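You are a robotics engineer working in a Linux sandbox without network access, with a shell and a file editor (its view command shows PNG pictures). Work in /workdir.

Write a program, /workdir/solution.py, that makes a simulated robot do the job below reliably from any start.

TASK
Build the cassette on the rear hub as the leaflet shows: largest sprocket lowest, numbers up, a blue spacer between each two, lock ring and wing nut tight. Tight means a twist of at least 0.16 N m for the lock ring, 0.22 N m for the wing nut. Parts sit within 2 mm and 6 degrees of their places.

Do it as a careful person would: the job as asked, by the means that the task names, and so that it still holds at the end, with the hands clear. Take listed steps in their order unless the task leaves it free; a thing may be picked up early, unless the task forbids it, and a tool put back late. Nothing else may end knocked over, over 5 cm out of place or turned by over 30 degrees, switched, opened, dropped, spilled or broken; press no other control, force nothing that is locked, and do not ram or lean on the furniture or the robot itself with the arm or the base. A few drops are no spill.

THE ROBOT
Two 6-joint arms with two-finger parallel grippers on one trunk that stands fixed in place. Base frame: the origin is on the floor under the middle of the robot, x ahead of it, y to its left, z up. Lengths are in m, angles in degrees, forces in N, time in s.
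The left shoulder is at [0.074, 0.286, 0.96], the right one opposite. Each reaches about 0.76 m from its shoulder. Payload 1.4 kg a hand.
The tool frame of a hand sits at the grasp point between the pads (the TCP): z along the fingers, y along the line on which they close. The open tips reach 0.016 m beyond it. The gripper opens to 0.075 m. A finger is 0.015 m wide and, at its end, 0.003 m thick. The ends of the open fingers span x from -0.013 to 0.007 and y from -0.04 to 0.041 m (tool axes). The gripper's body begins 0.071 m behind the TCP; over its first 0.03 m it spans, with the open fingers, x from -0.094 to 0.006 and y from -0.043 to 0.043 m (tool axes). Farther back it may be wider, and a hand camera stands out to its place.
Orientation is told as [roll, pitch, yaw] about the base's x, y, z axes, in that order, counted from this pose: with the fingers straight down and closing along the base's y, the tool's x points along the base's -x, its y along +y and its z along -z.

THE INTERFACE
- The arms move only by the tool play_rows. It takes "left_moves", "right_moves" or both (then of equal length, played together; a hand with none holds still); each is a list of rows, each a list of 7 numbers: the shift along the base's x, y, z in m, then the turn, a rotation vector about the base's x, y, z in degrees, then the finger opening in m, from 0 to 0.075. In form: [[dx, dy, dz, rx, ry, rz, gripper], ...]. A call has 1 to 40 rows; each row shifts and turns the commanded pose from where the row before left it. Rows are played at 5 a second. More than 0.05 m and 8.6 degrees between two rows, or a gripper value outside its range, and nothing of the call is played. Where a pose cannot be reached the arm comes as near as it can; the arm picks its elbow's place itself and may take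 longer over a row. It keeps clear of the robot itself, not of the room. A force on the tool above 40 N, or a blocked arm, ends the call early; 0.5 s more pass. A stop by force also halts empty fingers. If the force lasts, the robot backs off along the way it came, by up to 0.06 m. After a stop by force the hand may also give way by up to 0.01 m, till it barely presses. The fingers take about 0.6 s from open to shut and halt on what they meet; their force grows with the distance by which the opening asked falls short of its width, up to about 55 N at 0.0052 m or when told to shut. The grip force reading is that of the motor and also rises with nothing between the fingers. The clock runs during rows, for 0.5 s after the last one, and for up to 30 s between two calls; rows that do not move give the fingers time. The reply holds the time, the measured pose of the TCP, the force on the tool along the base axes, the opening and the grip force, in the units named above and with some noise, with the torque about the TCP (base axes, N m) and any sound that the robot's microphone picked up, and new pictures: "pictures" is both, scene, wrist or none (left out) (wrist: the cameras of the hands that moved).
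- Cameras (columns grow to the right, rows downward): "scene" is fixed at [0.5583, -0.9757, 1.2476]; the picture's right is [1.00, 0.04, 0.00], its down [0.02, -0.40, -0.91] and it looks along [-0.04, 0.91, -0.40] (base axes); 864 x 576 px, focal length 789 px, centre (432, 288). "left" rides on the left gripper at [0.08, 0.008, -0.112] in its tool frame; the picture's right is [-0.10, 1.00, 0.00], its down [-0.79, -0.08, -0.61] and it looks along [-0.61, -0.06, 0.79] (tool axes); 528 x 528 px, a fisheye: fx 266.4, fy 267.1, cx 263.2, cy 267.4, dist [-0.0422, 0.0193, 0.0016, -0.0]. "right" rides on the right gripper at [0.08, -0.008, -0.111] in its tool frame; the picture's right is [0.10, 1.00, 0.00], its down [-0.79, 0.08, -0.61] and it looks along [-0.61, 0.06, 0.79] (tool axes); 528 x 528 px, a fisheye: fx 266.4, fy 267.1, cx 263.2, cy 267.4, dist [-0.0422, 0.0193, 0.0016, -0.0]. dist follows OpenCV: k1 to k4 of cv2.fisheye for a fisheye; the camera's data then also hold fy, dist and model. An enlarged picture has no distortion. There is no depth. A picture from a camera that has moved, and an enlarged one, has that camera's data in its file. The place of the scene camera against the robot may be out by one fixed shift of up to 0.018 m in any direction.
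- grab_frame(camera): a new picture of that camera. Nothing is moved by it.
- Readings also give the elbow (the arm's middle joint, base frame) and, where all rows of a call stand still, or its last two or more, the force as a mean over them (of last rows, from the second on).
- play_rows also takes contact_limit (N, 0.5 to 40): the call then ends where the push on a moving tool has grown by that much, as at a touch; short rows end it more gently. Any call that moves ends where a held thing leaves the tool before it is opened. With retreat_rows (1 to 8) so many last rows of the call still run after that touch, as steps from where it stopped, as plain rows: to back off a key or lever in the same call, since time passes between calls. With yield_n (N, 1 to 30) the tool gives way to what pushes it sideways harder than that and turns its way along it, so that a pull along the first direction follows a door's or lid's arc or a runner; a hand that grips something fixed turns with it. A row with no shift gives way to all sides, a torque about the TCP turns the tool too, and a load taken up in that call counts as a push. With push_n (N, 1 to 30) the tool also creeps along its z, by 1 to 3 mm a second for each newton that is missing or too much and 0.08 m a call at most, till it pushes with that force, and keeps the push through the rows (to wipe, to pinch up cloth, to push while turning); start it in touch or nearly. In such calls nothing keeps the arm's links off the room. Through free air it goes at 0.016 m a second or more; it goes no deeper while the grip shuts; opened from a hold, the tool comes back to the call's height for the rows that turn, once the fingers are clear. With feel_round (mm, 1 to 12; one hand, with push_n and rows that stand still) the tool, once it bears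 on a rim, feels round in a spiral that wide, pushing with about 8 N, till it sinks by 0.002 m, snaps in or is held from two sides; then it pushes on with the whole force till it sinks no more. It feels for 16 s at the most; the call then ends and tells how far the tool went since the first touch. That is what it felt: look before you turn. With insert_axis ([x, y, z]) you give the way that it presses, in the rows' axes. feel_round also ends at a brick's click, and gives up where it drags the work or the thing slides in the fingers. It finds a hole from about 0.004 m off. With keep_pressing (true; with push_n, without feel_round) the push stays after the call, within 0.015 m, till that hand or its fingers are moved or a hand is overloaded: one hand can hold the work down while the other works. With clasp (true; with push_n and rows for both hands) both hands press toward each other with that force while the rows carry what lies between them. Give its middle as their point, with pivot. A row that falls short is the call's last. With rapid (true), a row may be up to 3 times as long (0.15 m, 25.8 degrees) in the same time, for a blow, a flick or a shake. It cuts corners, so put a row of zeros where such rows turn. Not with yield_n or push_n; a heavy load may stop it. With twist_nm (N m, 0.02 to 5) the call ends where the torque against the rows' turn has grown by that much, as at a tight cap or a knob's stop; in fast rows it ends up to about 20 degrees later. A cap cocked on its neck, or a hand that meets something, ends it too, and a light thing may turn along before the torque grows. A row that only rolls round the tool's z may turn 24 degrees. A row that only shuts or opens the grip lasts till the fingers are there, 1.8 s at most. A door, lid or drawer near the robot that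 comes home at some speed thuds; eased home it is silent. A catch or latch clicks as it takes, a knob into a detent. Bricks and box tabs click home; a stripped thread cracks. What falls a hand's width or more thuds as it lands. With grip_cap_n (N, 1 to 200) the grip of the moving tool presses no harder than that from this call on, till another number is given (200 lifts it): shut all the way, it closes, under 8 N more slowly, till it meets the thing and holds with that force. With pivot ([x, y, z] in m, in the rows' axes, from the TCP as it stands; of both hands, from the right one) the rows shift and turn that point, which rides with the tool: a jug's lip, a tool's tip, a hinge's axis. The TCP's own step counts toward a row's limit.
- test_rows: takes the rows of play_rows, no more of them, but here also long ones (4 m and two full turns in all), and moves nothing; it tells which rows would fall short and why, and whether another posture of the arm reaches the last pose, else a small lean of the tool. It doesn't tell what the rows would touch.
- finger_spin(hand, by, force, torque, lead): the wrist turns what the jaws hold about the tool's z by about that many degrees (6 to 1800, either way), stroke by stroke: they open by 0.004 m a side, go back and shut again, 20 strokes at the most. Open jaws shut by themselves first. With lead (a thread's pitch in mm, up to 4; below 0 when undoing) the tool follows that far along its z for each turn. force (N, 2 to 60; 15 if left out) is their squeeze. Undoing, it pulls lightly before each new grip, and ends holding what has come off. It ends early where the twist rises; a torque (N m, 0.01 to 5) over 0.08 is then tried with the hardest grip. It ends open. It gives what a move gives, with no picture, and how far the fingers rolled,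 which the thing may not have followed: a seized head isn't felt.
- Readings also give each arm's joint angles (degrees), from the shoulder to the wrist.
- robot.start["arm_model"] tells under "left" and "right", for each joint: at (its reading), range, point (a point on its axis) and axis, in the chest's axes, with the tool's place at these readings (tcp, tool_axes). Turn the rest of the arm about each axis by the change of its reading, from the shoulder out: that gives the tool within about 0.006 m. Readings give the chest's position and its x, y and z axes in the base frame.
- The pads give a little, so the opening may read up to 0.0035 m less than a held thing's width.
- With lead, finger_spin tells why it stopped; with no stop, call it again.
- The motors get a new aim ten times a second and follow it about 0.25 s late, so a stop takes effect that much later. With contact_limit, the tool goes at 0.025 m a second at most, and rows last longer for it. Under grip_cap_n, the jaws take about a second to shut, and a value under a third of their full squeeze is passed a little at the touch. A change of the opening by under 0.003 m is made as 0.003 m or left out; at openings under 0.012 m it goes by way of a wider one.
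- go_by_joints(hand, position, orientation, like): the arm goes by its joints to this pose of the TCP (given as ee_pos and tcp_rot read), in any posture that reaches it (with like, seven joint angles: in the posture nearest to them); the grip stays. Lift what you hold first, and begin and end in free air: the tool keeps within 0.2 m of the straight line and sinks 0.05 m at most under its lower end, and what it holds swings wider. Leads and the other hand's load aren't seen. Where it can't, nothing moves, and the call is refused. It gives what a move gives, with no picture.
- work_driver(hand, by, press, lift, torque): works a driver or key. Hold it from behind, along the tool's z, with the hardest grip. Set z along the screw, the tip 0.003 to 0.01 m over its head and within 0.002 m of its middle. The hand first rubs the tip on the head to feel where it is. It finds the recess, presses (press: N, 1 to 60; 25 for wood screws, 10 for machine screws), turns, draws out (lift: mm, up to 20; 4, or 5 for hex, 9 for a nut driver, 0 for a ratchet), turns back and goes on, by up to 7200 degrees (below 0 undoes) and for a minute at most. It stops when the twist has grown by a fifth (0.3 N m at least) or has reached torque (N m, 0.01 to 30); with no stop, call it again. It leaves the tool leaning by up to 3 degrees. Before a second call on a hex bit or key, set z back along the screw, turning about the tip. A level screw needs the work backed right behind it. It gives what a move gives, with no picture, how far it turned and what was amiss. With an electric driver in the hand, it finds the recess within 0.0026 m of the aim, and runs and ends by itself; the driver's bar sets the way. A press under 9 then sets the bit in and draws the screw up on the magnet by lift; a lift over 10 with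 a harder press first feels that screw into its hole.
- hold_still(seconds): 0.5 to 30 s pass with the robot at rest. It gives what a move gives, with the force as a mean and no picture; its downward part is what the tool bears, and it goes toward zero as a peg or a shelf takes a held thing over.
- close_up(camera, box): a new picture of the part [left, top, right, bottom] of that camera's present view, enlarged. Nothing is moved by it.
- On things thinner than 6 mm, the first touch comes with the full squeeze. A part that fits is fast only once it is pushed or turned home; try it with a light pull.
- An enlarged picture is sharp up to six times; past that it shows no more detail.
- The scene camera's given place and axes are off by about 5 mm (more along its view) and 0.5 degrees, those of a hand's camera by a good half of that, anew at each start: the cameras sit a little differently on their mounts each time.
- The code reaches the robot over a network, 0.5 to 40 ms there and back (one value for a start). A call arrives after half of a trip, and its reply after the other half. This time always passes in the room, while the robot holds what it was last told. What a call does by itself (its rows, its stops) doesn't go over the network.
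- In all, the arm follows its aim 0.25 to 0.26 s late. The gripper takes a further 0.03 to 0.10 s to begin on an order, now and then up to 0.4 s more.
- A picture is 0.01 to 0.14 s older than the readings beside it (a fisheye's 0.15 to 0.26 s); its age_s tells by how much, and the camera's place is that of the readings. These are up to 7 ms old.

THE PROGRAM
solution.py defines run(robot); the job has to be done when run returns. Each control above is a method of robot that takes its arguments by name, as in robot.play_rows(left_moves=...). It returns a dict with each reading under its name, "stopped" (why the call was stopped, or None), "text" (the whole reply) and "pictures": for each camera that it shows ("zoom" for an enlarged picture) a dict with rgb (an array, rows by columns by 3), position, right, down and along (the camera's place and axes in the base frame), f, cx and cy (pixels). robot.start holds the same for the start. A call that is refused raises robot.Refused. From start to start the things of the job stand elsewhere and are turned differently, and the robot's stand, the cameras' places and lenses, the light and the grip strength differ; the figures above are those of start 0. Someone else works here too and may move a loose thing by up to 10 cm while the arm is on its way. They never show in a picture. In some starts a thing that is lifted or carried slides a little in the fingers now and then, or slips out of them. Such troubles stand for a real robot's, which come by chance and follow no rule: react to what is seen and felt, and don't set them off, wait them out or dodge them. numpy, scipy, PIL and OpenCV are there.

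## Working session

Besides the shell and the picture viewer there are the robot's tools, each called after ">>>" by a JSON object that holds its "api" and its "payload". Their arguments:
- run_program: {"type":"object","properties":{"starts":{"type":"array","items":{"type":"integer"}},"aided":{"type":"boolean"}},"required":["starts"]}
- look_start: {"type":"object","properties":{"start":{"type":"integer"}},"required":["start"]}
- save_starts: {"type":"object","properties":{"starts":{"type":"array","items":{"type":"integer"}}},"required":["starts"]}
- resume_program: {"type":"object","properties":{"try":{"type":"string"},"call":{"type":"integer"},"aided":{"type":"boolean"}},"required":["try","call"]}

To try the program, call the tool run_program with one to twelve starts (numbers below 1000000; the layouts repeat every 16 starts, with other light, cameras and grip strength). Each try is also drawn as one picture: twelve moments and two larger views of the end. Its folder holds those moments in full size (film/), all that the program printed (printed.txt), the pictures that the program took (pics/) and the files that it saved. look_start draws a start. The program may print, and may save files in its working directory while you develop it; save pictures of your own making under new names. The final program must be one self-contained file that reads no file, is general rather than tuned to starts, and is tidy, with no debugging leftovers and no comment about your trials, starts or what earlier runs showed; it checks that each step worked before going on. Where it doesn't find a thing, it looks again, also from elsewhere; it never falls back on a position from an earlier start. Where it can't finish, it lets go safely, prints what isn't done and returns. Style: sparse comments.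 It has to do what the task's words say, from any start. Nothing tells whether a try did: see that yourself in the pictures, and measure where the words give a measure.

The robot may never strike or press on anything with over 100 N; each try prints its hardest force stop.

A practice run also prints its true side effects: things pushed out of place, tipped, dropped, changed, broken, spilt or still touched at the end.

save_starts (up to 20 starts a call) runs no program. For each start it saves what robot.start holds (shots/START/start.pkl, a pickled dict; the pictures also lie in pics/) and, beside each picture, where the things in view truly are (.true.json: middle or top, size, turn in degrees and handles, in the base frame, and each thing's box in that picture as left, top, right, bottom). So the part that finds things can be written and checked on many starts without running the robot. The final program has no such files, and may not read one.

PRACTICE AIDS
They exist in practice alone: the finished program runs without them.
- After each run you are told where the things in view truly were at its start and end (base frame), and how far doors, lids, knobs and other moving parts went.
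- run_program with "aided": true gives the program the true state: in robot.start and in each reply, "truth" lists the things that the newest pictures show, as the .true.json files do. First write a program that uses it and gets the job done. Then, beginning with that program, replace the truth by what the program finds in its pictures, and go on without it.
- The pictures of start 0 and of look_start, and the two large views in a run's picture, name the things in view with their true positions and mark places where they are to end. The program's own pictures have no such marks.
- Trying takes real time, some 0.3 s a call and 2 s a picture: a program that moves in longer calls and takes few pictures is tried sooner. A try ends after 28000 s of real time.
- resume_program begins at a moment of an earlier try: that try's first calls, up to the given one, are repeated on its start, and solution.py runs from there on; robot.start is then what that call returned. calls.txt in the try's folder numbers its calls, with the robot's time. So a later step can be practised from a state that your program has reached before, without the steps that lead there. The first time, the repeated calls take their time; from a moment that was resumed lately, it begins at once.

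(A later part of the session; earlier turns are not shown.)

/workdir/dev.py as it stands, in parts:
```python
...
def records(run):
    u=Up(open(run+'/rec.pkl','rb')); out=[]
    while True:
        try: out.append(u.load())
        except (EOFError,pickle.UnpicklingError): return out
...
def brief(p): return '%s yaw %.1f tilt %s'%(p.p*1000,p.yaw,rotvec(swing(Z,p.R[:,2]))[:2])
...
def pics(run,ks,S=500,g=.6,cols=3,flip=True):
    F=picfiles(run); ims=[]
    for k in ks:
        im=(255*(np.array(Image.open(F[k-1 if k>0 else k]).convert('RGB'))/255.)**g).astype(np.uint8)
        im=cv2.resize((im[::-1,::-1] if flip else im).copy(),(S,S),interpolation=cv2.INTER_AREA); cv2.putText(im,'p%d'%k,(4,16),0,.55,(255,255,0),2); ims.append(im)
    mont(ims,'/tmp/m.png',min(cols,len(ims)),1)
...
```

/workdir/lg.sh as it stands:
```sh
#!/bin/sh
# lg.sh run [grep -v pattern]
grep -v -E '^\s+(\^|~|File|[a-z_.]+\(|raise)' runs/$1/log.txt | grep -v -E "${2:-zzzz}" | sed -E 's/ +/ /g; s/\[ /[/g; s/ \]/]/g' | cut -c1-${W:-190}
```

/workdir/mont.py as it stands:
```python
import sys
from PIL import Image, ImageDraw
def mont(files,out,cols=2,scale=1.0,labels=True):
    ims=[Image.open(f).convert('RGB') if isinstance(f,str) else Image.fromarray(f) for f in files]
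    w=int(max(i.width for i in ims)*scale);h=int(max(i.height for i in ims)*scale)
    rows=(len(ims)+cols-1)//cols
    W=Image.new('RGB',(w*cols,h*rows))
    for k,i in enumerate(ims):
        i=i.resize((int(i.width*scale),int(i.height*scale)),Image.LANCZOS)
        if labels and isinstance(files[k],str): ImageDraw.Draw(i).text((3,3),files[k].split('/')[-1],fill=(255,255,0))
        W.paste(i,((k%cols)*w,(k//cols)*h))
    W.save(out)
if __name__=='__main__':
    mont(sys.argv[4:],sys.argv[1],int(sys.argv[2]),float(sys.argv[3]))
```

```bash
cd /workdir; for s in 0 6; do echo "== $s"; W=170 ./lg.sh 038_start$s 'settle'; done
```

```text
== 0
[p61 65.0s] CK 89 p16
[p61 65.0s] ===== lock ring right lean 44 yaw 110 slant 0
[p63 75.4s] close 0.81 [-1.47 0.3 -0.33] yaw 0.0 tilt [0.17 0.06]
[p64 82.2s] held 0.76 [1.86 0.81 0.69] yaw -0.8 tilt [0.01 -0.37] w 39.8 corner [-2.31 -0.42 2.2]
[p65 90.9s] held 0.73 [0.72 0.14 -0.27] yaw -0.1 tilt [-0.02 0.1] w 39.8 corner [-3.03 -0.56 2.46]
[p65 90.9s] site 0.82 [-19.37 0.29 5.08] yaw -0.9 tilt [0.18 1.74]
[p65 90.9s] at [19.82 -1.87 39.17] yaw 110.2 tilt [-0.7 -1.82] [-2.7 -2.7 -2.1]
[p66 94.6s] held 0.74 [-0.46 -0.02 0.44] yaw 0.0 tilt [0.48 -1.26] w 39.8 corner [-2.53 -0.52 2.09]
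[p66 94.6s] site 0.76 [0.44 -0.4 -0.27] yaw -0.1 tilt [-0.15 0.01]
[p66 94.6s] at [1.88 -2.67 13.64] yaw 110.0 tilt [0.69 0.58] [-2.2 -1.2 -0.3]
[p67 101.3s] held 0.72 [-0.06 0.02 0.03] yaw 0.0 tilt [0.07 -0.05] w 39.8 corner [-2.47 -0.54 2.06]
[p67 101.3s] site 0.73 [1.6 1.17 -0.28] yaw -0.2 tilt [0.01 -0.13]
[p67 101.3s] at [-2.73 -2.07 9.52] yaw 110.3 tilt [-0.42 0.09] [-1.8 -0.7 0.]
[p68 108.5s] held 0.72 [0.17 0.03 -0.13] yaw -3.6 tilt [0.02 0.55] w 39.2 corner [-2.63 -0.74 2.16]
[p68 108.5s] site 0.74 [-0.34 0.1 0.27] yaw -0.0 tilt [-0.01 0.03]
[p68 108.5s] at [0.22 -0.12 9.81] yaw 106.5 tilt [-0.79 -0.14] [1.1 1.9 0.3]
[p69 111.7s] held 0.74 [-0.04 -0.02 -0.03] yaw -2.6 tilt [-0.07 0.22] w 38.8 corner [-2.56 -0.84 2.19]
[p69 111.7s] site 0.69 [0.04 -0.12 -0.18] yaw 0.0 tilt [-0.14 -0.02]
[p69 111.7s] at [-0.06 -0.09 5.49] yaw 107.5 tilt [-0.11 -0.13] [-2.1 -0.9 -0.1]
[p70 125.4s] eye 0.90 0.78 [1.48 1.09 3.99] yaw 107.1 tilt [-0.29 0.38] hub [-0.74 -0.49 -0.] [1.5 -0.2 1.4]
[p70 125.4s] SEAT lock ring [0.03 -0.04 3.94] yaw 107.1 tilt [-0.29 0.38]
[p70 125.4s] STROKES left 55 120.0
[p71 132.0s] site 0.65 [-0.93 -2.5 -1.19] yaw 0.0 tilt [-0.19 -0.11]
[p71 132.0s] thread 0.78 [0.13 0.06 5.49] yaw 107.5 tilt [-0.27 0.19]
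[p72 135.7s] site 0.60 [0.37 -0.25 0.56] yaw -0.0 tilt [0.09 0.11]
[p72 135.7s] thread 0.65 [0.11 0.05 5.57] yaw 106.8 tilt [-0.23 0.13]
[p72 148.7s] twist 119 of 120 None [-7.1 1.4 0.4] [0. 0.07 0.09] w 39.0
[p72 149.9s] Traceback (most recent call last):
 if self.advance():
 centred = self.screw(flat(centred.p[2] * Z, centred.yaw))
 return self.play([step(a, b) for a, b in zip(poses, poses[1:])], **options)
 self.n += 1; r = f(**k); self.clock = r.get('clock', self.clock); self.last = r
Refused: row 6 steps farther than a row can; nothing moved

== 6
[p68 68.9s] CK 94 p16
[p68 68.9s] ===== lock ring left lean 36 yaw 230 slant 0
[p70 80.2s] close 0.74 [-0.37 -0.54 1.01] yaw -0.0 tilt [0.09 0.02]
[p71 88.6s] held 0.74 [0.38 -1.26 1.19] yaw -0.4 tilt [0.11 -0.24] w 38.1 corner [-0.79 1.08 2.22]
[p72 92.4s] held 0.83 [0.1 -0.24 -0.16] yaw -0.1 tilt [0.01 0.06] w 38.1 corner [-0.89 1.32 2.38]
[p72 92.4s] site 0.77 [-0.1 -1.19 0.16] yaw 0.0 tilt [-0.18 -0.08]
[p72 92.4s] at [2.17 5.93 50.73] yaw -130.8 tilt [0.22 0.21] [-2.8 1. -0.3]
[p73 95.5s] held 0.82 [-0.17 0.41 0.36] yaw 0.1 tilt [0.25 -0.15] w 38.1 corner [-0.71 0.92 2.02]
[p73 95.5s] site 0.79 [0.05 0. 0.35] yaw -0.0 tilt [-0.04 -0.01]
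[p73 95.5s] at [-0.7 5.21 23.12] yaw -130.5 tilt [-0.06 0.92] [1. 0.7 0.7]
[p74 102.2s] held 0.77 [-0.03 0.06 -0.01] yaw 0.0 tilt [0.07 -0.02] w 38.1 corner [-0.68 0.86 2.03]
[p74 102.2s] site 0.80 [-0.11 1.67 -0.29] yaw 0.0 tilt [0.01 -0.12]
[p74 102.2s] at [0.8 -2.42 8.28] yaw -130.0 tilt [0.12 -0.29] [-3. 0.8 -0.6]
[p75 105.0s] held 0.77 [-0.01 -0.02 -0.02] yaw 0.0 tilt [-0.03 0.05] w 38.1 corner [-0.67 0.88 2.05]
[p75 105.0s] site 0.81 [-0.01 0.9 0.31] yaw -0.1 tilt [-0.01 0.03]
[p75 105.0s] at [0.16 -1.46 8.8] yaw -129.6 tilt [-0.12 -0.16] [1.9 -0.1 0.2]
[p76 107.8s] held 0.73 [-0.09 0.12 0.1] yaw -0.1 tilt [-0. 0.01] w 38.1 corner [-0.58 0.76 1.95]
[p76 107.8s] site 0.82 [-0.09 -0.02 0.03] yaw 0.0 tilt [0.01 0.]
[p76 107.8s] at [0.07 -0.3 9.85] yaw -130.3 tilt [0.07 -0.15] [0.8 -1.4 0.6]
[p77 111.0s] held 0.83 [0.16 -0.14 -0.12] yaw -0.1 tilt [0.14 0.1] w 38.1 corner [-0.74 0.91 2.06]
[p77 111.0s] site 0.76 [0.2 -0.09 -0.51] yaw 0.0 tilt [0.01 -0.13]
[p77 111.0s] at [-0.18 0.01 5.37] yaw -130.3 tilt [0. -0.18] [-2.6 1.3 0.4]
[p78 117.0s] eye 0.93 0.83 [-0.7 0.22 4.88] yaw -130.1 tilt [-0.12 -0.34] hub [-0.05 -0.17 -0.] [-3.5 0.2 -1.5]
[p78 117.0s] SEAT lock ring [-0.01 -0.02 4.16] yaw -130.1 tilt [-0.12 -0.34]
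[p78 117.0s] STROKES left 60 140.0
[p79 124.2s] site 0.68 [4.65 -0.08 -2.31] yaw 0.3 tilt [-0.08 -0.79]
[p79 124.2s] thread 0.74 [0.04 -0.02 5.5] yaw -130.2 tilt [0.09 0.02]
[p80 127.6s] site 0.64 [-0.32 0.46 0.37] yaw 0.1 tilt [-0.02 0.04]
[p80 127.6s] thread 0.74 [0.09 -0.04 5.55] yaw -129.8 tilt [0.22 -0.03]
[p80 142.9s] twist 140 of 140 None [-13.7 -2. -0.8] [0.22 -0.11 0.04] w 38.1
[p80 144.0s] Traceback (most recent call last):
 if self.advance():
 centred = self.screw(flat(centred.p[2] * Z, centred.yaw))
 return self.play([step(a, b) for a, b in zip(poses, poses[1:])], **options)
 self.n += 1; r = f(**k); self.clock = r.get('clock', self.clock); self.last = r
Refused: row 7 steps farther than a row can; nothing moved
```

```bash
cd /workdir && W=170 ./lg.sh 038_start4 'settle| site '
```

```text
[p59 58.5s] CK 87 p16
[p59 58.5s] ===== lock ring left lean 16 yaw 130 slant 0
[p61 69.2s] close 0.69 [-0.8 -0.12 0.22] yaw -0.0 tilt [-0.16 0.01]
[p62 76.1s] held 0.77 [0.29 -0.16 1.55] yaw 0.4 tilt [0.16 -0.1] w 39.8 corner [-2.9 5.21 0.28]
[p63 80.6s] held 0.75 [0.28 -0.71 -0.83] yaw -0.1 tilt [-0.1 0.19] w 39.8 corner [-3.19 5.91 1.1]
[p63 80.6s] at [5.36 0.23 50.44] yaw 129.4 tilt [0.29 -0.75] [-0.9 -0.1 -0.5]
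[p64 83.8s] held 0.75 [-0.03 0.22 0.2] yaw 0.2 tilt [0.04 -0.4] w 39.8 corner [-3.14 5.7 0.92]
[p64 83.8s] at [3.77 -0.15 20.48] yaw 130.0 tilt [0.38 -0.14] [-0.3 -0.8 0.8]
[p65 87.0s] held 0.77 [-0.11 0.28 0.32] yaw -0.1 tilt [0.07 0.19] w 39.8 corner [-3.04 5.42 0.58]
[p65 87.0s] at [-2.32 0.24 12.5] yaw 130.5 tilt [0.26 0.03] [0.9 -0.5 1.]
[p66 93.8s] held 0.77 [0.03 -0.12 -0.13] yaw -0.0 tilt [0. -0.02] w 39.8 corner [-3.07 5.54 0.71]
[p66 93.8s] at [-0.57 -0.04 9.28] yaw 130.2 tilt [-0.04 -0.05] [1.8 -0.5 0.3]
[p67 97.1s] held 0.77 [0.31 -0.61 -0.3] yaw -2.4 tilt [0.51 -0.05] w 39.4 corner [-3.64 6.01 0.96]
[p67 97.1s] at [0.11 0.17 5.3] yaw 127.7 tilt [-0.34 0.29] [-2.9 0.7 0.3]
[p68 104.9s] eye 0.81 0.87 [0.76 0.91 4.49] yaw 127.6 tilt [-0.39 0.33] hub [-0.79 0.06 -0.] [-2.2 -0.8 -1.]
[p68 104.9s] SEAT lock ring [-0.01 0.01 4.1] yaw 127.6 tilt [-0.39 0.33]
[p68 104.9s] STROKES left 10 190.0
[p69 112.4s] thread 0.87 [-0.03 -0.07 5.41] yaw 127.7 tilt [-0.04 -0.33]
[p70 115.5s] thread 0.77 [-0.02 -0.05 5.42] yaw 127.8 tilt [-0.14 0.]
[p70 128.9s] twist 190 of 190 None [-1.4 -0.2 -0.4] [-0.05 0.05 0.13] w 39.8
[p71 136.3s] thread 0.76 [0.01 0.03 4.89] yaw -24.2 tilt [-0.28 -0.16]
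[p71 149.7s] twist 189 of 190 None [-1. -0.5 0.7] [0.01 0.11 0.1] w 40.1
[p72 157.2s] thread 0.77 [0. 0. 4.34] yaw -21.8 tilt [-0.28 -0.16]
[p72 170.6s] twist 189 of 190 None [2.2 -1.2 1.2] [-0.11 -0.04 0.11] w 38.4
[p73 178.1s] thread 0.75 [-0. -0. 3.8] yaw -21.7 tilt [-0.27 -0.07]
[p73 193.8s] twist 189 of 190 None [2. -0.7 2.] [-0.07 -0.03 0.08] w 38.4
[p74 202.0s] thread 0.79 [0.01 0.03 3.22] yaw -26.0 tilt [-0.26 -0.23]
[p74 211.3s] twist 189 of 190 None [-0.9 0.7 2.4] [-0.13 -0.1 0.11] w 39.4
[p75 219.5s] thread 0.81 [0.01 0.03 2.7] yaw -20.9 tilt [-0.2 -0.08]
[p75 229.0s] twist 189 of 190 None [-1.5 0.6 0.4] [-0.06 -0.08 0.12] w 40.1
[p76 237.2s] thread 0.79 [0.03 0.07 2.12] yaw -29.5 tilt [-0.22 -0.15]
[p76 248.7s] twist 189 of 190 None [-2.2 0.4 0.4] [0.02 0.13 0.07] w 39.4
[p77 257.6s] thread 0.77 [0.02 0.05 1.57] yaw -27.5 tilt [-0.23 -0.2]
[p77 265.1s] STOPPED play_rows stopped in row 17 (left hand): the torque grew by the amount asked; the commanded pose is now the measured one
[p77 265.1s] twist 108 of 190 stopped in row 17 (left hand): the torque grew by the amount asked; the commanded pose is now the measured one [-0.1 -0.9 0.3] [0.01 0.07 -0
[p78 268.1s] thread 0.82 [0.01 -0. 1.3] yaw 56.7 tilt [-0.28 0.1]
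[p78 280.5s] STOPPED play_rows stopped in row 11 (left hand): the torque grew by the amount asked; the commanded pose is now the measured one
[p78 280.5s] twist 13 of 100 stopped in row 11 (left hand): the torque grew by the amount asked; the commanded pose is now the measured one [1.2 -0.4 -0.5] [0.11 -0.17 -0
[p79 283.3s] thread 0.82 [0.02 -0.01 1.29] yaw 56.0 tilt [-0.3 0.14]
[p79 286.3s] STOPPED play_rows stopped in row 3 (left hand): the torque grew by the amount asked; the commanded pose is now the measured one
[p79 286.3s] twist -0 of 100 stopped in row 3 (left hand): the torque grew by the amount asked; the commanded pose is now the measured one [-2. -0.1 0.4] [0.02 -0.02 -0.0
[p79 288.6s] CK 211 p17
[p79 288.6s] ===== sleeve left lean 24 yaw 130 slant 0
[p81 297.2s] close 0.75 [-0.75 0.41 0.59] yaw 0.0 tilt [-0.15 0.14]
[p82 308.8s] held 0.64 [0.06 0.36 0.97] yaw 0.0 tilt [0.05 -0.21] w 15.6 corner [-2.03 3.35 11.42]
[p83 313.3s] held 0.82 [0.2 -0.6 -0.6] yaw 0.0 tilt [0.56 0.54] w 15.6 corner [-2.34 4.06 11.96]
[p83 313.3s] at [1.06 -1.02 48.] yaw 130.2 tilt [-0.21 -0.02] [0.3 -0.3 1.]
[p84 317.1s] held 0.79 [-0.06 0.18 0.22] yaw 0.0 tilt [-0.25 -0.03] w 15.3 corner [-2.27 3.83 11.77]
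[p84 317.1s] at [0.89 -1.47 42.2] yaw 130.2 tilt [-0.03 -0.17] [0.4 -1.5 0.8]
[p85 328.5s] held 0.80 [-0.7 0.87 0.29] yaw -0.0 tilt [1.81 1.53] w 15.3 corner [-1.87 3.32 11.33]
[p85 328.5s] at [-1.97 0.15 29.78] yaw 130.4 tilt [-1.39 0.2] [-0.2 0.6 3.5]
[p85 328.5s] MISS 0
[p86 338.6s] held 0.81 [0.13 -0.1 -0.03] yaw -0.0 tilt [0.06 -0.17] w 15.3 corner [-1.97 3.44 11.36]
[p86 338.6s] at [-0.56 -2.25 20.47] yaw 130.1 tilt [-0.13 0.52] [1.4 -0.4 1.4]
[p87 346.5s] eye 0.78 0.63 [-2.66 -2.43 -6.26] yaw 130.0 tilt [-0.7 0.91] hub [-0.65 0.18 -0.] [-2.2 -0.8 -1.]
[p88 346.5s] eye 0.79 0.64 [-2.25 -2.01 -6.59] yaw 130.1 tilt [-0.56 0.68] hub [-0.63 0.19 -0.] [-2.2 -0.8 -1.]
[p88 346.5s] NOT ON HUB
[p185 440.9s] TROUBLE no arm can bring the sleeve to the hub
[p185 474.2s] TROUBLE no arm can bring the sleeve to the hub
[p185 506.7s] TROUBLE no arm can bring the sleeve to the hub
[p185 538.6s] TROUBLE no arm can bring the sleeve to the hub
[p185 538.6s] Traceback (most recent call last):
 if self.advance():
 self.expected = self.fetch()
<run_path>.Failed: no arm can bring the sleeve to the hub
```

```bash
cd /workdir && W=200 ./lg.sh 038_start7 'settle| site | held |STOPPED| close' | sed 's/stopped in row/row/; s/the torque grew by the amount asked; the commanded pose is now the measured one//'; cat runs/038_start7/printed.txt | head; ls runs/038_start7
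```

```text
[p58 56.2s] CK 84 p16
[p58 56.2s] ===== lock ring left lean 16 yaw 130 slant 0
[p62 77.3s] at [4.9 0.13 52.55] yaw 129.7 tilt [0.24 -0.32] [0.2 -0.8 -0.4]
[p63 79.6s] at [4.81 0.15 21.88] yaw 129.9 tilt [0.52 -0.5] [0.2 0.3 0.5]
[p64 86.3s] at [-2.61 2.06 10.69] yaw 130.4 tilt [0.28 0.3] [0.4 -0.5 0.7]
[p65 91.1s] at [0.18 0.11 10.14] yaw 130.1 tilt [0.04 -0.15] [0.9 0.4 -0.1]
[p66 95.1s] at [0. -0.01 5.53] yaw 129.8 tilt [-0.16 0.08] [0. 0.5 2.2]
[p67 102.2s] eye 0.92 0.89 [-0.08 -0.06 5.67] yaw 129.8 tilt [-0.15 0.15] hub [-0.53 0.73 0.] [-2.6 -0.2 -1.4]
[p67 102.2s] SEAT lock ring [-0.02 0.01 4.29] yaw 129.8 tilt [-0.15 0.15]
[p67 102.2s] STROKES left 10 190.0
[p68 110.2s] thread 0.89 [-0.01 -0.03 5.53] yaw 129.8 tilt [-0.12 -0.16]
[p69 113.2s] thread 0.83 [-0.01 -0.03 5.51] yaw 129.8 tilt [-0.04 -0.11]
[p69 124.3s] twist 189 of 190 None [-2.6 0.7 -0.1] [0.04 0.1 0.07] w 39.4
[p70 131.7s] thread 0.81 [0. 0. 4.95] yaw -22.0 tilt [-0.01 -0.04]
[p70 146.6s] twist 189 of 190 None [5.3 -3.9 1.7] [0. 0.16 0.08] w 40.0
[p71 154.0s] thread 0.83 [-0.01 -0.02 4.37] yaw -30.9 tilt [0.02 -0.06]
[p71 165.1s] twist 190 of 190 None [0.1 -1.5 0.6] [0.01 0.1 0.08] w 38.9
[p72 172.5s] thread 0.82 [-0.01 -0.03 3.83] yaw -31.8 tilt [-0.02 -0.13]
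[p72 181.7s] twist 190 of 190 None [-5.8 1.8 0.3] [-0.07 0.34 0.14] w 38.3
[p73 189.0s] thread 0.83 [-0.01 -0.03 3.26] yaw -27.4 tilt [-0.04 -0.1]
[p73 198.0s] twist 189 of 190 None [4.8 -3.6 1.9] [-0.06 0.04 0.12] w 39.4
[p74 205.4s] thread 0.87 [-0.01 -0.03 2.71] yaw -22.4 tilt [-0.01 -0.09]
[p74 214.2s] twist 190 of 190 None [-4.5 1.5 0.2] [0.03 0.18 0.1] w 40.0
[p75 221.5s] thread 0.86 [-0. -0. 2.16] yaw -31.2 tilt [-0.05 -0.09]
[p75 232.4s] twist 190 of 190 None [4.8 -1.7 0.9] [-0.09 0.08 0.11] w 39.4
[p76 240.5s] thread 0.84 [0. 0. 1.58] yaw -29.8 tilt [-0.03 -0.1]
[p76 247.6s] twist 103 of 190 row 16 (left hand):  [-0.3 1.1 -0.1] [-0.03 0.02 -0.14] w 38.3
[p77 251.1s] thread 0.91 [-0. 0. 1.31] yaw 59.1 tilt [-0.14 0.04]
[p77 261.5s] twist 14 of 100 row 13 (left hand):  [-0.8 0.9 0.5] [-0.03 0.04 -0.14] w 39.7
[p78 264.2s] thread 0.90 [0. -0. 1.29] yaw 58.5 tilt [-0.14 0.01]
[p78 272.9s] twist 0 of 100 row 3 (left hand):  [0.2 0.3 0.] [0. -0.04 -0.01] w 39.4
[p78 275.1s] CK 204 p17
[p78 275.1s] ===== sleeve left lean 20 yaw 130 slant 0
[p82 295.1s] at [2.6 0.07 49.32] yaw 130.5 tilt [-0.2 -0.03] [1.4 -0.5 0.9]
[p83 297.1s] at [1.75 -0.81 45.34] yaw 130.6 tilt [0.12 -0.12] [0. -1. -0.9]
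[p84 306.9s] at [-1.45 -1.95 21.92] yaw 130.1 tilt [-0.72 -0.03] [-1. 0.9 -0.4]
[p85 316.2s] eye 0.87 0.90 [-2.9 -3.24 -6.01] yaw 130.0 tilt [-0.82 0.82] hub [-0.74 0.54 0.] [-2.6 -0.2 -1.4]
[p85 316.2s] SEAT sleeve [-0.85 -1. -0.12] yaw 130.0 tilt [-0.82 0.82]
[p85 316.2s] CK 240 p18
[p85 316.2s] ===== washer left lean 16 yaw 130 slant 0
[p89 333.4s] at [0.22 -3.7 43.28] yaw 129.4 tilt [-0.1 0.04] [-2.1 0.5 -0.2]
[p90 335.5s] at [-0.63 -1.31 41.5] yaw 129.8 tilt [0.08 -0.] [-0.5 0.1 -0.1]
[p91 344.5s] at [-0.76 -0.93 23.46] yaw 130.2 tilt [-7.23 0.26] [0.7 -0.3 1.1]
[p91 344.5s] MISS 0
[p92 354.5s] at [-0.5 -1.69 21.19] yaw 130.0 tilt [-0.4 0.] [-0.9 0.7 0.1]
[p93 361.2s] eye 0.84 0.87 [-0.97 -0.34 18.16] yaw 130.0 tilt [-0.41 0.54] hub [-0.61 0.86 0.] [-2.6 -0.2 -1.4]
[p93 361.2s] SEAT washer [-0.35 0.33 0.5] yaw 130.0 tilt [-0.41 0.54]
[p93 361.2s] CK 277 p19
[p93 361.2s] ===== wing nut right lean 72 yaw 230 slant 0
[p96 396.5s] eye 0.22 0.78 [3.11 2.7 14.27] yaw -129.0 tilt [-7.37 10.27] hub [-0.54 0.75 0.] [-0.8 -0.1 -1.5]
[p96 396.5s] NOT ON HUB
[p101 402.1s] ===== wing nut left lean 32 yaw 160 slant 0
[p105 428.7s] at [5.64 -2.7 51.05] yaw 159.2 tilt [-0.1 0.01] [2.4 -1.9 0.]
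[p106 431.8s] at [3.54 -1.58 41.74] yaw 160.0 tilt [0.08 0.31] [-0.3 -1.1 -0.9]
[p107 436.7s] at [-1.95 0.88 32.84] yaw 161.4 tilt [0.54 0.4] [0.1 1.1 1.1]
[p108 443.6s] at [0.71 1.07 31.95] yaw 160.0 tilt [-0.47 0.2] [2.1 1. 0.9]
[p109 446.7s] at [-0.37 -0.56 32.38] yaw 159.1 tilt [-1.03 0.57] [0.8 -0.1 2.2]
[p110 450.2s] at [0.43 1.01 30.38] yaw 159.3 tilt [-16.79 6.02] [1.3 -0.3 2.1]
[p110 450.2s] MISS 0
[p111 454.4s] at [0.44 -0.1 29.43] yaw 159.6 tilt [-2.07 -0.24] [1.9 0. 0.2]
[p112 458.7s] at [1.91 3.43 28.78] yaw 159.4 tilt [0.28 -0.04] [-1.1 0.9 0.6]
[p112 458.7s] MISS 1
[p113 461.4s] at [-0.54 -1.58 29.56] yaw 159.7 tilt [-0.92 0.13] [1.6 0. -1.]
[p114 466.3s] at [-0.17 -0.3 31.54] yaw 159.2 tilt [0.37 0.05] [0.2 0.1 0.5]
[p115 469.9s] at [0.68 2.12 28.66] yaw 159.5 tilt [-1.27 0.51] [-0.1 0.1 0.7]
[p115 469.9s] MISS 2
[p116 472.0s] at [-0.05 -0.5 33.47] yaw 159.6 tilt [0.93 -0.26] [1.6 -0.1 -1.]
[p117 475.5s] at [-1.13 -2.37 26.15] yaw 160.5 tilt [-2.78 1.57] [-2. -0.3 -0.2]
[p117 475.5s] MISS 3
[p118 477.4s] at [0.87 -2.66 32.55] yaw 159.9 tilt [-0.07 0.04] [0.4 -0.6 0.]
[p119 484.4s] at [-2.33 1. 32.18] yaw 159.9 tilt [0.02 0.02] [-0.2 0.1 0.6]
[p120 487.3s] at [0.4 -0.38 30.69] yaw 160.0 tilt [0.13 -0.01] [0.5 1.3 1.1]
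[p121 491.0s] at [1.96 0.33 28.82] yaw 159.9 tilt [0.11 -1.03] [-0.9 1. -0.3]
[p121 491.0s] MISS 4
[p122 492.9s] at [0.58 -2.54 28.88] yaw 159.9 tilt [-0.63 -0.34] [0. -0.1 -1.9]
[p123 499.8s] at [1.01 -0.84 32.94] yaw 160.4 tilt [-0.03 -0.17] [-0.3 -0.2 1.2]
[p124 504.8s] at [-1.44 0.12 30.89] yaw 160.6 tilt [-0.16 0.26] [0.3 -0.7 0.8]
[p125 509.8s] at [0.44 -0.77 30.5] yaw 159.9 tilt [0.13 -0.] [0.6 -1.6 -0.3]
[p126 516.0s] at [0.67 1.77 28.74] yaw 159.8 tilt [0.75 -0.56] [0.3 -1. 2.2]
[p126 516.0s] MISS 5
[p126 516.0s] TROUBLE the wing nut does not go on
[p127 522.7s] eye 0.23 0.87 [-1.94 -3.84 13.73] yaw 156.0 tilt [6.88 -10.27] hub [-0.78 0.97 0.] [-0.4 0.7 -1.3]
[p127 522.7s] NOT ON HUB
[p223 612.0s] TROUBLE cannot find the wing nut
[p224 617.8s] eye 0.27 0.86 [-4.03 -3.48 12.92] yaw 162.6 tilt [-2.02 2.77] hub [0.85 0.03 0.] [-2.2 -2.5 -1.1]
[p224 617.8s] NOT ON HUB
[p320 710.4s] TROUBLE cannot find the wing nut
[p320 710.4s] Traceback (most recent call last):
 if self.advance():
<run_path>.Failed: cannot find the wing nut

calls.txt
ck_204_p17.pkl
ck_240_p18.pkl
ck_277_p19.pkl
ck_84_p16.pkl
film
film.png
log.txt
pics
printed.txt
rec.pkl
solution.py
```

```bash
cd /workdir && cat > /tmp/f.py <<'EOF'
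from dev import *
pics('runs/038_start7',[95,104,109,110,112,117,126,127,224],S=420)
EOF
python3 - < /tmp/f.py; W=200 ./lg.sh 038_start7 'settle|STOPPED' | sed -n '/p93 361.2s. CK/,/p117/p'
```

```text
[p93 361.2s] CK 277 p19
[p93 361.2s] ===== wing nut right lean 72 yaw 230 slant 0
[p95 371.4s] close 0.61 [0.44 -3.05 -0.01] yaw 0.1 tilt [-2.16 0.44]
[p95 392.8s] TROUBLE stopped in row 1 (right hand): the held thing left the tool; the commanded pose is now the measured one
[p96 396.5s] eye 0.22 0.78 [3.11 2.7 14.27] yaw -129.0 tilt [-7.37 10.27] hub [-0.54 0.75 0.] [-0.8 -0.1 -1.5]
[p96 396.5s] NOT ON HUB
[p101 402.1s] ===== wing nut left lean 32 yaw 160 slant 0
[p103 412.0s] close 0.58 [-0.34 -0.73 -1.96] yaw -0.7 tilt [0.52 0.1]
[p104 423.5s] held 0.67 [0.29 0.44 0.13] yaw -1.7 tilt [-0.18 0.48] w 48.1 corner [-0.32 3.87 8.82]
[p105 428.7s] held 0.81 [0.04 0.38 0.23] yaw 0.4 tilt [-0.04 0.02] w 48.1 corner [-0.34 3.49 8.6]
[p105 428.7s] site 0.80 [-1.04 0.67 0.55] yaw 0.8 tilt [0.09 -0.]
[p105 428.7s] at [5.64 -2.7 51.05] yaw 159.2 tilt [-0.1 0.01] [2.4 -1.9 0.]
[p106 431.8s] held 0.75 [0.09 0.13 0.09] yaw 0.1 tilt [0.41 -0.22] w 48.1 corner [-0.39 3.42 8.48]
[p106 431.8s] site 0.74 [0.38 0.09 -0.24] yaw -0.4 tilt [0.02 0.03]
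[p106 431.8s] at [3.54 -1.58 41.74] yaw 160.0 tilt [0.08 0.31] [-0.3 -1.1 -0.9]
[p107 436.7s] held 0.66 [0.04 0.08 0.06] yaw 0.9 tilt [-0.3 -0.34] w 48.1 corner [-0.33 3.31 8.44]
[p107 436.7s] site 0.74 [1.62 -0.81 -0.02] yaw -0.3 tilt [-0.05 -0.05]
[p107 436.7s] at [-1.95 0.88 32.84] yaw 161.4 tilt [0.54 0.4] [0.1 1.1 1.1]
[p108 443.6s] held 0.62 [-0.04 0.16 -0.1] yaw -0.1 tilt [0.81 0.01] w 48.1 corner [-0.3 3.26 8.5]
[p108 443.6s] site 0.75 [-0.1 0.42 -0.42] yaw -0.1 tilt [-0.03 0.03]
[p108 443.6s] at [0.71 1.07 31.95] yaw 160.0 tilt [-0.47 0.2] [2.1 1. 0.9]
[p109 446.7s] held 0.62 [0.17 1.08 0.63] yaw -0.6 tilt [1.2 -0.11] w 48.1 corner [-0.47 2.34 7.82]
[p109 446.7s] site 0.73 [-0.47 -0.31 0.19] yaw 0.1 tilt [0.04 -0.05]
[p109 446.7s] at [-0.37 -0.56 32.38] yaw 159.1 tilt [-1.03 0.57] [0.8 -0.1 2.2]
[p110 450.2s] held 0.68 [0.03 5.43 0.9] yaw -0.7 tilt [19.54 -0.18] w 48.1 corner [-0.47 -0.59 7.56]
[p110 450.2s] site 0.73 [0.17 -0.25 -0.09] yaw -0.0 tilt [-0.08 0.03]
[p110 450.2s] at [0.43 1.01 30.38] yaw 159.3 tilt [-16.79 6.02] [1.3 -0.3 2.1]
[p110 450.2s] MISS 0
[p111 454.4s] held 0.67 [-0.24 -0.74 -0.24] yaw 0.1 tilt [1.37 0.57] w 48.1 corner [-0.31 0.34 7.79]
[p111 454.4s] site 0.80 [0.12 0.32 1.89] yaw 0.6 tilt [0.15 0.03]
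[p111 454.4s] at [0.44 -0.1 29.43] yaw 159.6 tilt [-2.07 -0.24] [1.9 0. 0.2]
[p112 458.7s] held 0.60 [0.16 -1.02 -0.21] yaw -0.8 tilt [0.67 -0.38] w 48.1 corner [-0.43 1.44 7.99]
[p112 458.7s] site 0.74 [-0.9 -0.03 -0.65] yaw 0.0 tilt [-0.15 -0.]
[p112 458.7s] at [1.91 3.43 28.78] yaw 159.4 tilt [0.28 -0.04] [-1.1 0.9 0.6]
[p112 458.7s] MISS 1
[p113 461.4s] held 0.60 [-0.09 -0.42 0.02] yaw 0.2 tilt [0.39 0.03] w 48.1 corner [-0.34 1.92 7.96]
[p113 461.4s] site 0.77 [0.56 0.03 0.59] yaw 0.2 tilt [0.12 0.04]
[p113 461.4s] at [-0.54 -1.58 29.56] yaw 159.7 tilt [-0.92 0.13] [1.6 0. -1.]
[p114 466.3s] held 0.63 [0.13 0.25 -0.05] yaw -0.9 tilt [-0.43 -0.04] w 48.1 corner [-0.49 1.61 8.02]
[p114 466.3s] site 0.76 [-0.29 0.1 0.02] yaw 0.1 tilt [0.01 -0.03]
[p114 466.3s] at [-0.17 -0.3 31.54] yaw 159.2 tilt [0.37 0.05] [0.2 0.1 0.5]
[p115 469.9s] held 0.64 [0.03 -0.19 -0.1] yaw -0.7 tilt [2.14 -0.05] w 48.1 corner [-0.53 2.09 8.05]
[p115 469.9s] site 0.76 [-0.12 -0.33 -0.08] yaw 0.0 tilt [-0.06 0.01]
[p115 469.9s] at [0.68 2.12 28.66] yaw 159.5 tilt [-1.27 0.51] [-0.1 0.1 0.7]
[p115 469.9s] MISS 2
[p116 472.0s] held 0.60 [0.01 -0.37 0.16] yaw -0.1 tilt [-1.12 -0.08] w 48.1 corner [-0.54 2.31 7.93]
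[p116 472.0s] site 0.79 [0.61 -0.05 0.62] yaw 0.1 tilt [0.07 0.02]
[p116 472.0s] at [-0.05 -0.5 33.47] yaw 159.6 tilt [0.93 -0.26] [1.6 -0.1 -1.]
[p117 475.5s] held 0.74 [0.01 1.59 0.09] yaw 0.2 tilt [3.07 -0.28] w 48.1 corner [-0.51 1.14 7.8]
```

View /tmp/m.png

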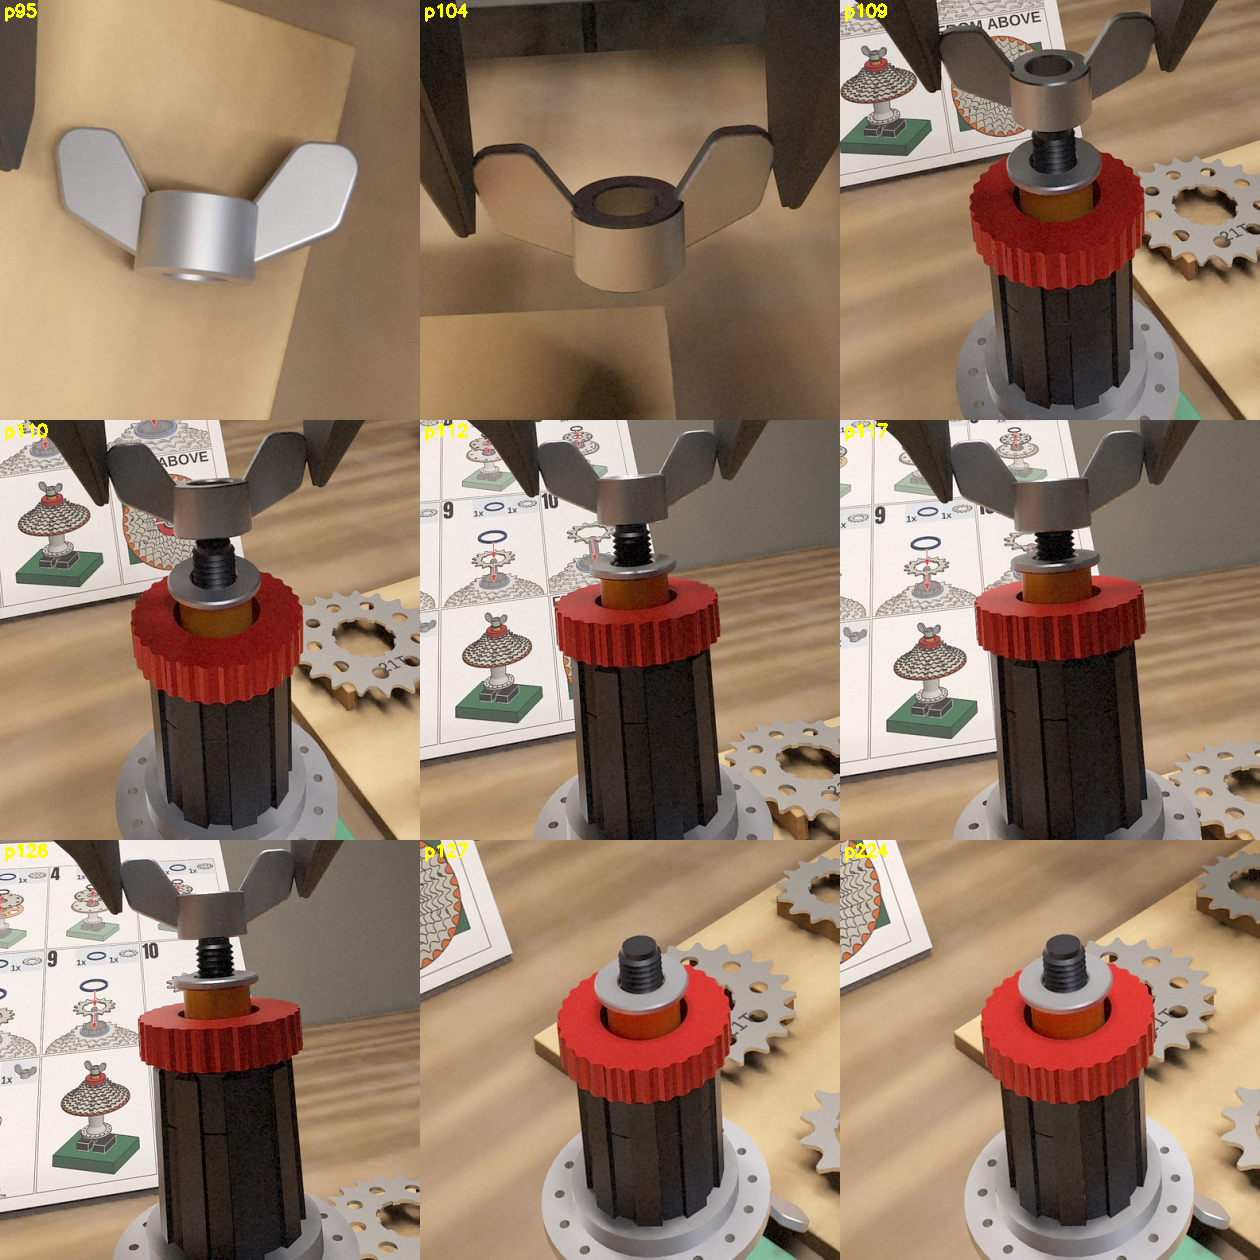

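```bash
cd /workdir && grep -A40 'wing nut right' runs/038_start7/log.txt | cut -c1-150 | sed -E 's/ +/ /g' | head -32; cat > /tmp/f.py <<'EOF'
from dev import *
pics('runs/038_start7',[94,95,101,102,103,104],S=400)
for r in records('runs/038_start7'):
    if r['views'][0]['rgb'] in (94,95,101,102,103): print(r['views'][0]['rgb'],r['where'],'%.2f'%r['score'],brief(r['pose']))
EOF
python3 - < /tmp/f.py
```

```text
[p93 361.2s] ===== wing nut right lean 72 yaw 230 slant 0
[p95 371.4s] close 0.61 [ 0.44 -3.05 -0.01] yaw 0.1 tilt [-2.16 0.44]
[p95 374.3s] settle 0 [-0.18 -1.88 -2.98 -0.31 -0.21 0.25]
[p95 376.2s] settle 1 [-0.38 -1.78 -2.68 -0.42 -0.02 0.1 ]
[p95 378.1s] settle 2 [-0.48 -1.78 -2.58 -0.43 0.17 -0.04]
[p95 380.1s] settle 3 [-1.08 -0.98 -1.78 -0.83 0.24 0.19]
[p95 382.0s] settle 4 [-0.68 -1.38 -1.88 -0.42 -0.02 0.4 ]
[p95 383.9s] settle 5 [-0.68 -1.08 -1.68 -0.42 0.07 0.03]
[p95 385.8s] settle 6 [-0.68 -0.78 -1.48 -0.43 0.17 -0.24]
[p95 387.8s] settle 7 [-0.98 -1.18 -1.48 -0.22 -0.01 0.1 ]
[p95 392.8s] STOPPED play_rows stopped in row 1 (right hand): the held thing left the tool; the commanded pose is now the measured one
[p95 392.8s] TROUBLE stopped in row 1 (right hand): the held thing left the tool; the commanded pose is now the measured one
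[p96 396.5s] eye 0.22 0.78 [ 3.11 2.7 14.27] yaw -129.0 tilt [-7.37 10.27] hub [-0.54 0.75 0. ] [-0.8 -0.1 -1.5]
[p96 396.5s] NOT ON HUB
[p101 402.1s] ===== wing nut left lean 32 yaw 160 slant 0
[p103 412.0s] close 0.58 [-0.34 -0.73 -1.96] yaw -0.7 tilt [0.52 0.1 ]
[p103 415.0s] settle 0 [-2.21 0.32 -1.15 0.28 0.59 -0.14]
[p103 416.9s] settle 1 [-0.21 0.12 -1.75 -0.02 0.25 -0.02]
[p103 418.8s] settle 2 [-0.11 -1.48 0.75 -0.02 0.09 0.09]
[p104 423.5s] held 0.67 [0.29 0.44 0.13] yaw -1.7 tilt [-0.18 0.48] w 48.1 corner [-0.32 3.87 8.82]
[p105 428.7s] held 0.81 [0.04 0.38 0.23] yaw 0.4 tilt [-0.04 0.02] w 48.1 corner [-0.34 3.49 8.6 ]
[p105 428.7s] site 0.80 [-1.04 0.67 0.55] yaw 0.8 tilt [ 0.09 -0. ]
[p105 428.7s] at [ 5.64 -2.7 51.05] yaw 159.2 tilt [-0.1 0.01] [ 2.4 -1.9 0. ]
[p106 431.8s] held 0.75 [0.09 0.13 0.09] yaw 0.1 tilt [ 0.41 -0.22] w 48.1 corner [-0.39 3.42 8.48]
[p106 431.8s] site 0.74 [ 0.38 0.09 -0.24] yaw -0.4 tilt [0.02 0.03]
[p106 431.8s] at [ 3.54 -1.58 41.74] yaw 160.0 tilt [0.08 0.31] [-0.3 -1.1 -0.9]
[p106 434.0s] settle 0 [-1.83 -1.35 -3.26 -0.18 0.49 -0.28]
[p106 435.9s] settle 1 [-0.23 -0.05 -1.36 -0.18 0.06 -0.07]
[p107 436.7s] held 0.66 [0.04 0.08 0.06] yaw 0.9 tilt [-0.3 -0.34] w 48.1 corner [-0.33 3.31 8.44]
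[p107 436.7s] site 0.74 [ 1.62 -0.81 -0.02] yaw -0.3 tilt [-0.05 -0.05]
[p107 436.7s] at [-1.95 0.88 32.84] yaw 161.4 tilt [0.54 0.4 ] [0.1 1.1 1.1]
[p107 439.0s] settle 0 [-0.26 -1.05 -0.41 -0.29 0.17 -0.23]
94 find<find_again 0.69 [ 252.83 -209.77  763.73] yaw -7.1 tilt [89.52 11.79]
95 look_closely<pick 0.61 [ 252.49 -209.79  760.67] yaw -6.1 tilt [87.35 13.02]
101 find<scan 0.76 [ 242.66 -229.28  761.55] yaw 1.3 tilt [-0.46 -0.32]
102 find<find_again 0.75 [ 244.13 -228.87  758.89] yaw 2.1 tilt [-1.64 -0.56]
103 look_closely<pick 0.58 [ 243.83 -229.67  756.95] yaw 1.4 tilt [-1.12 -0.43]
```

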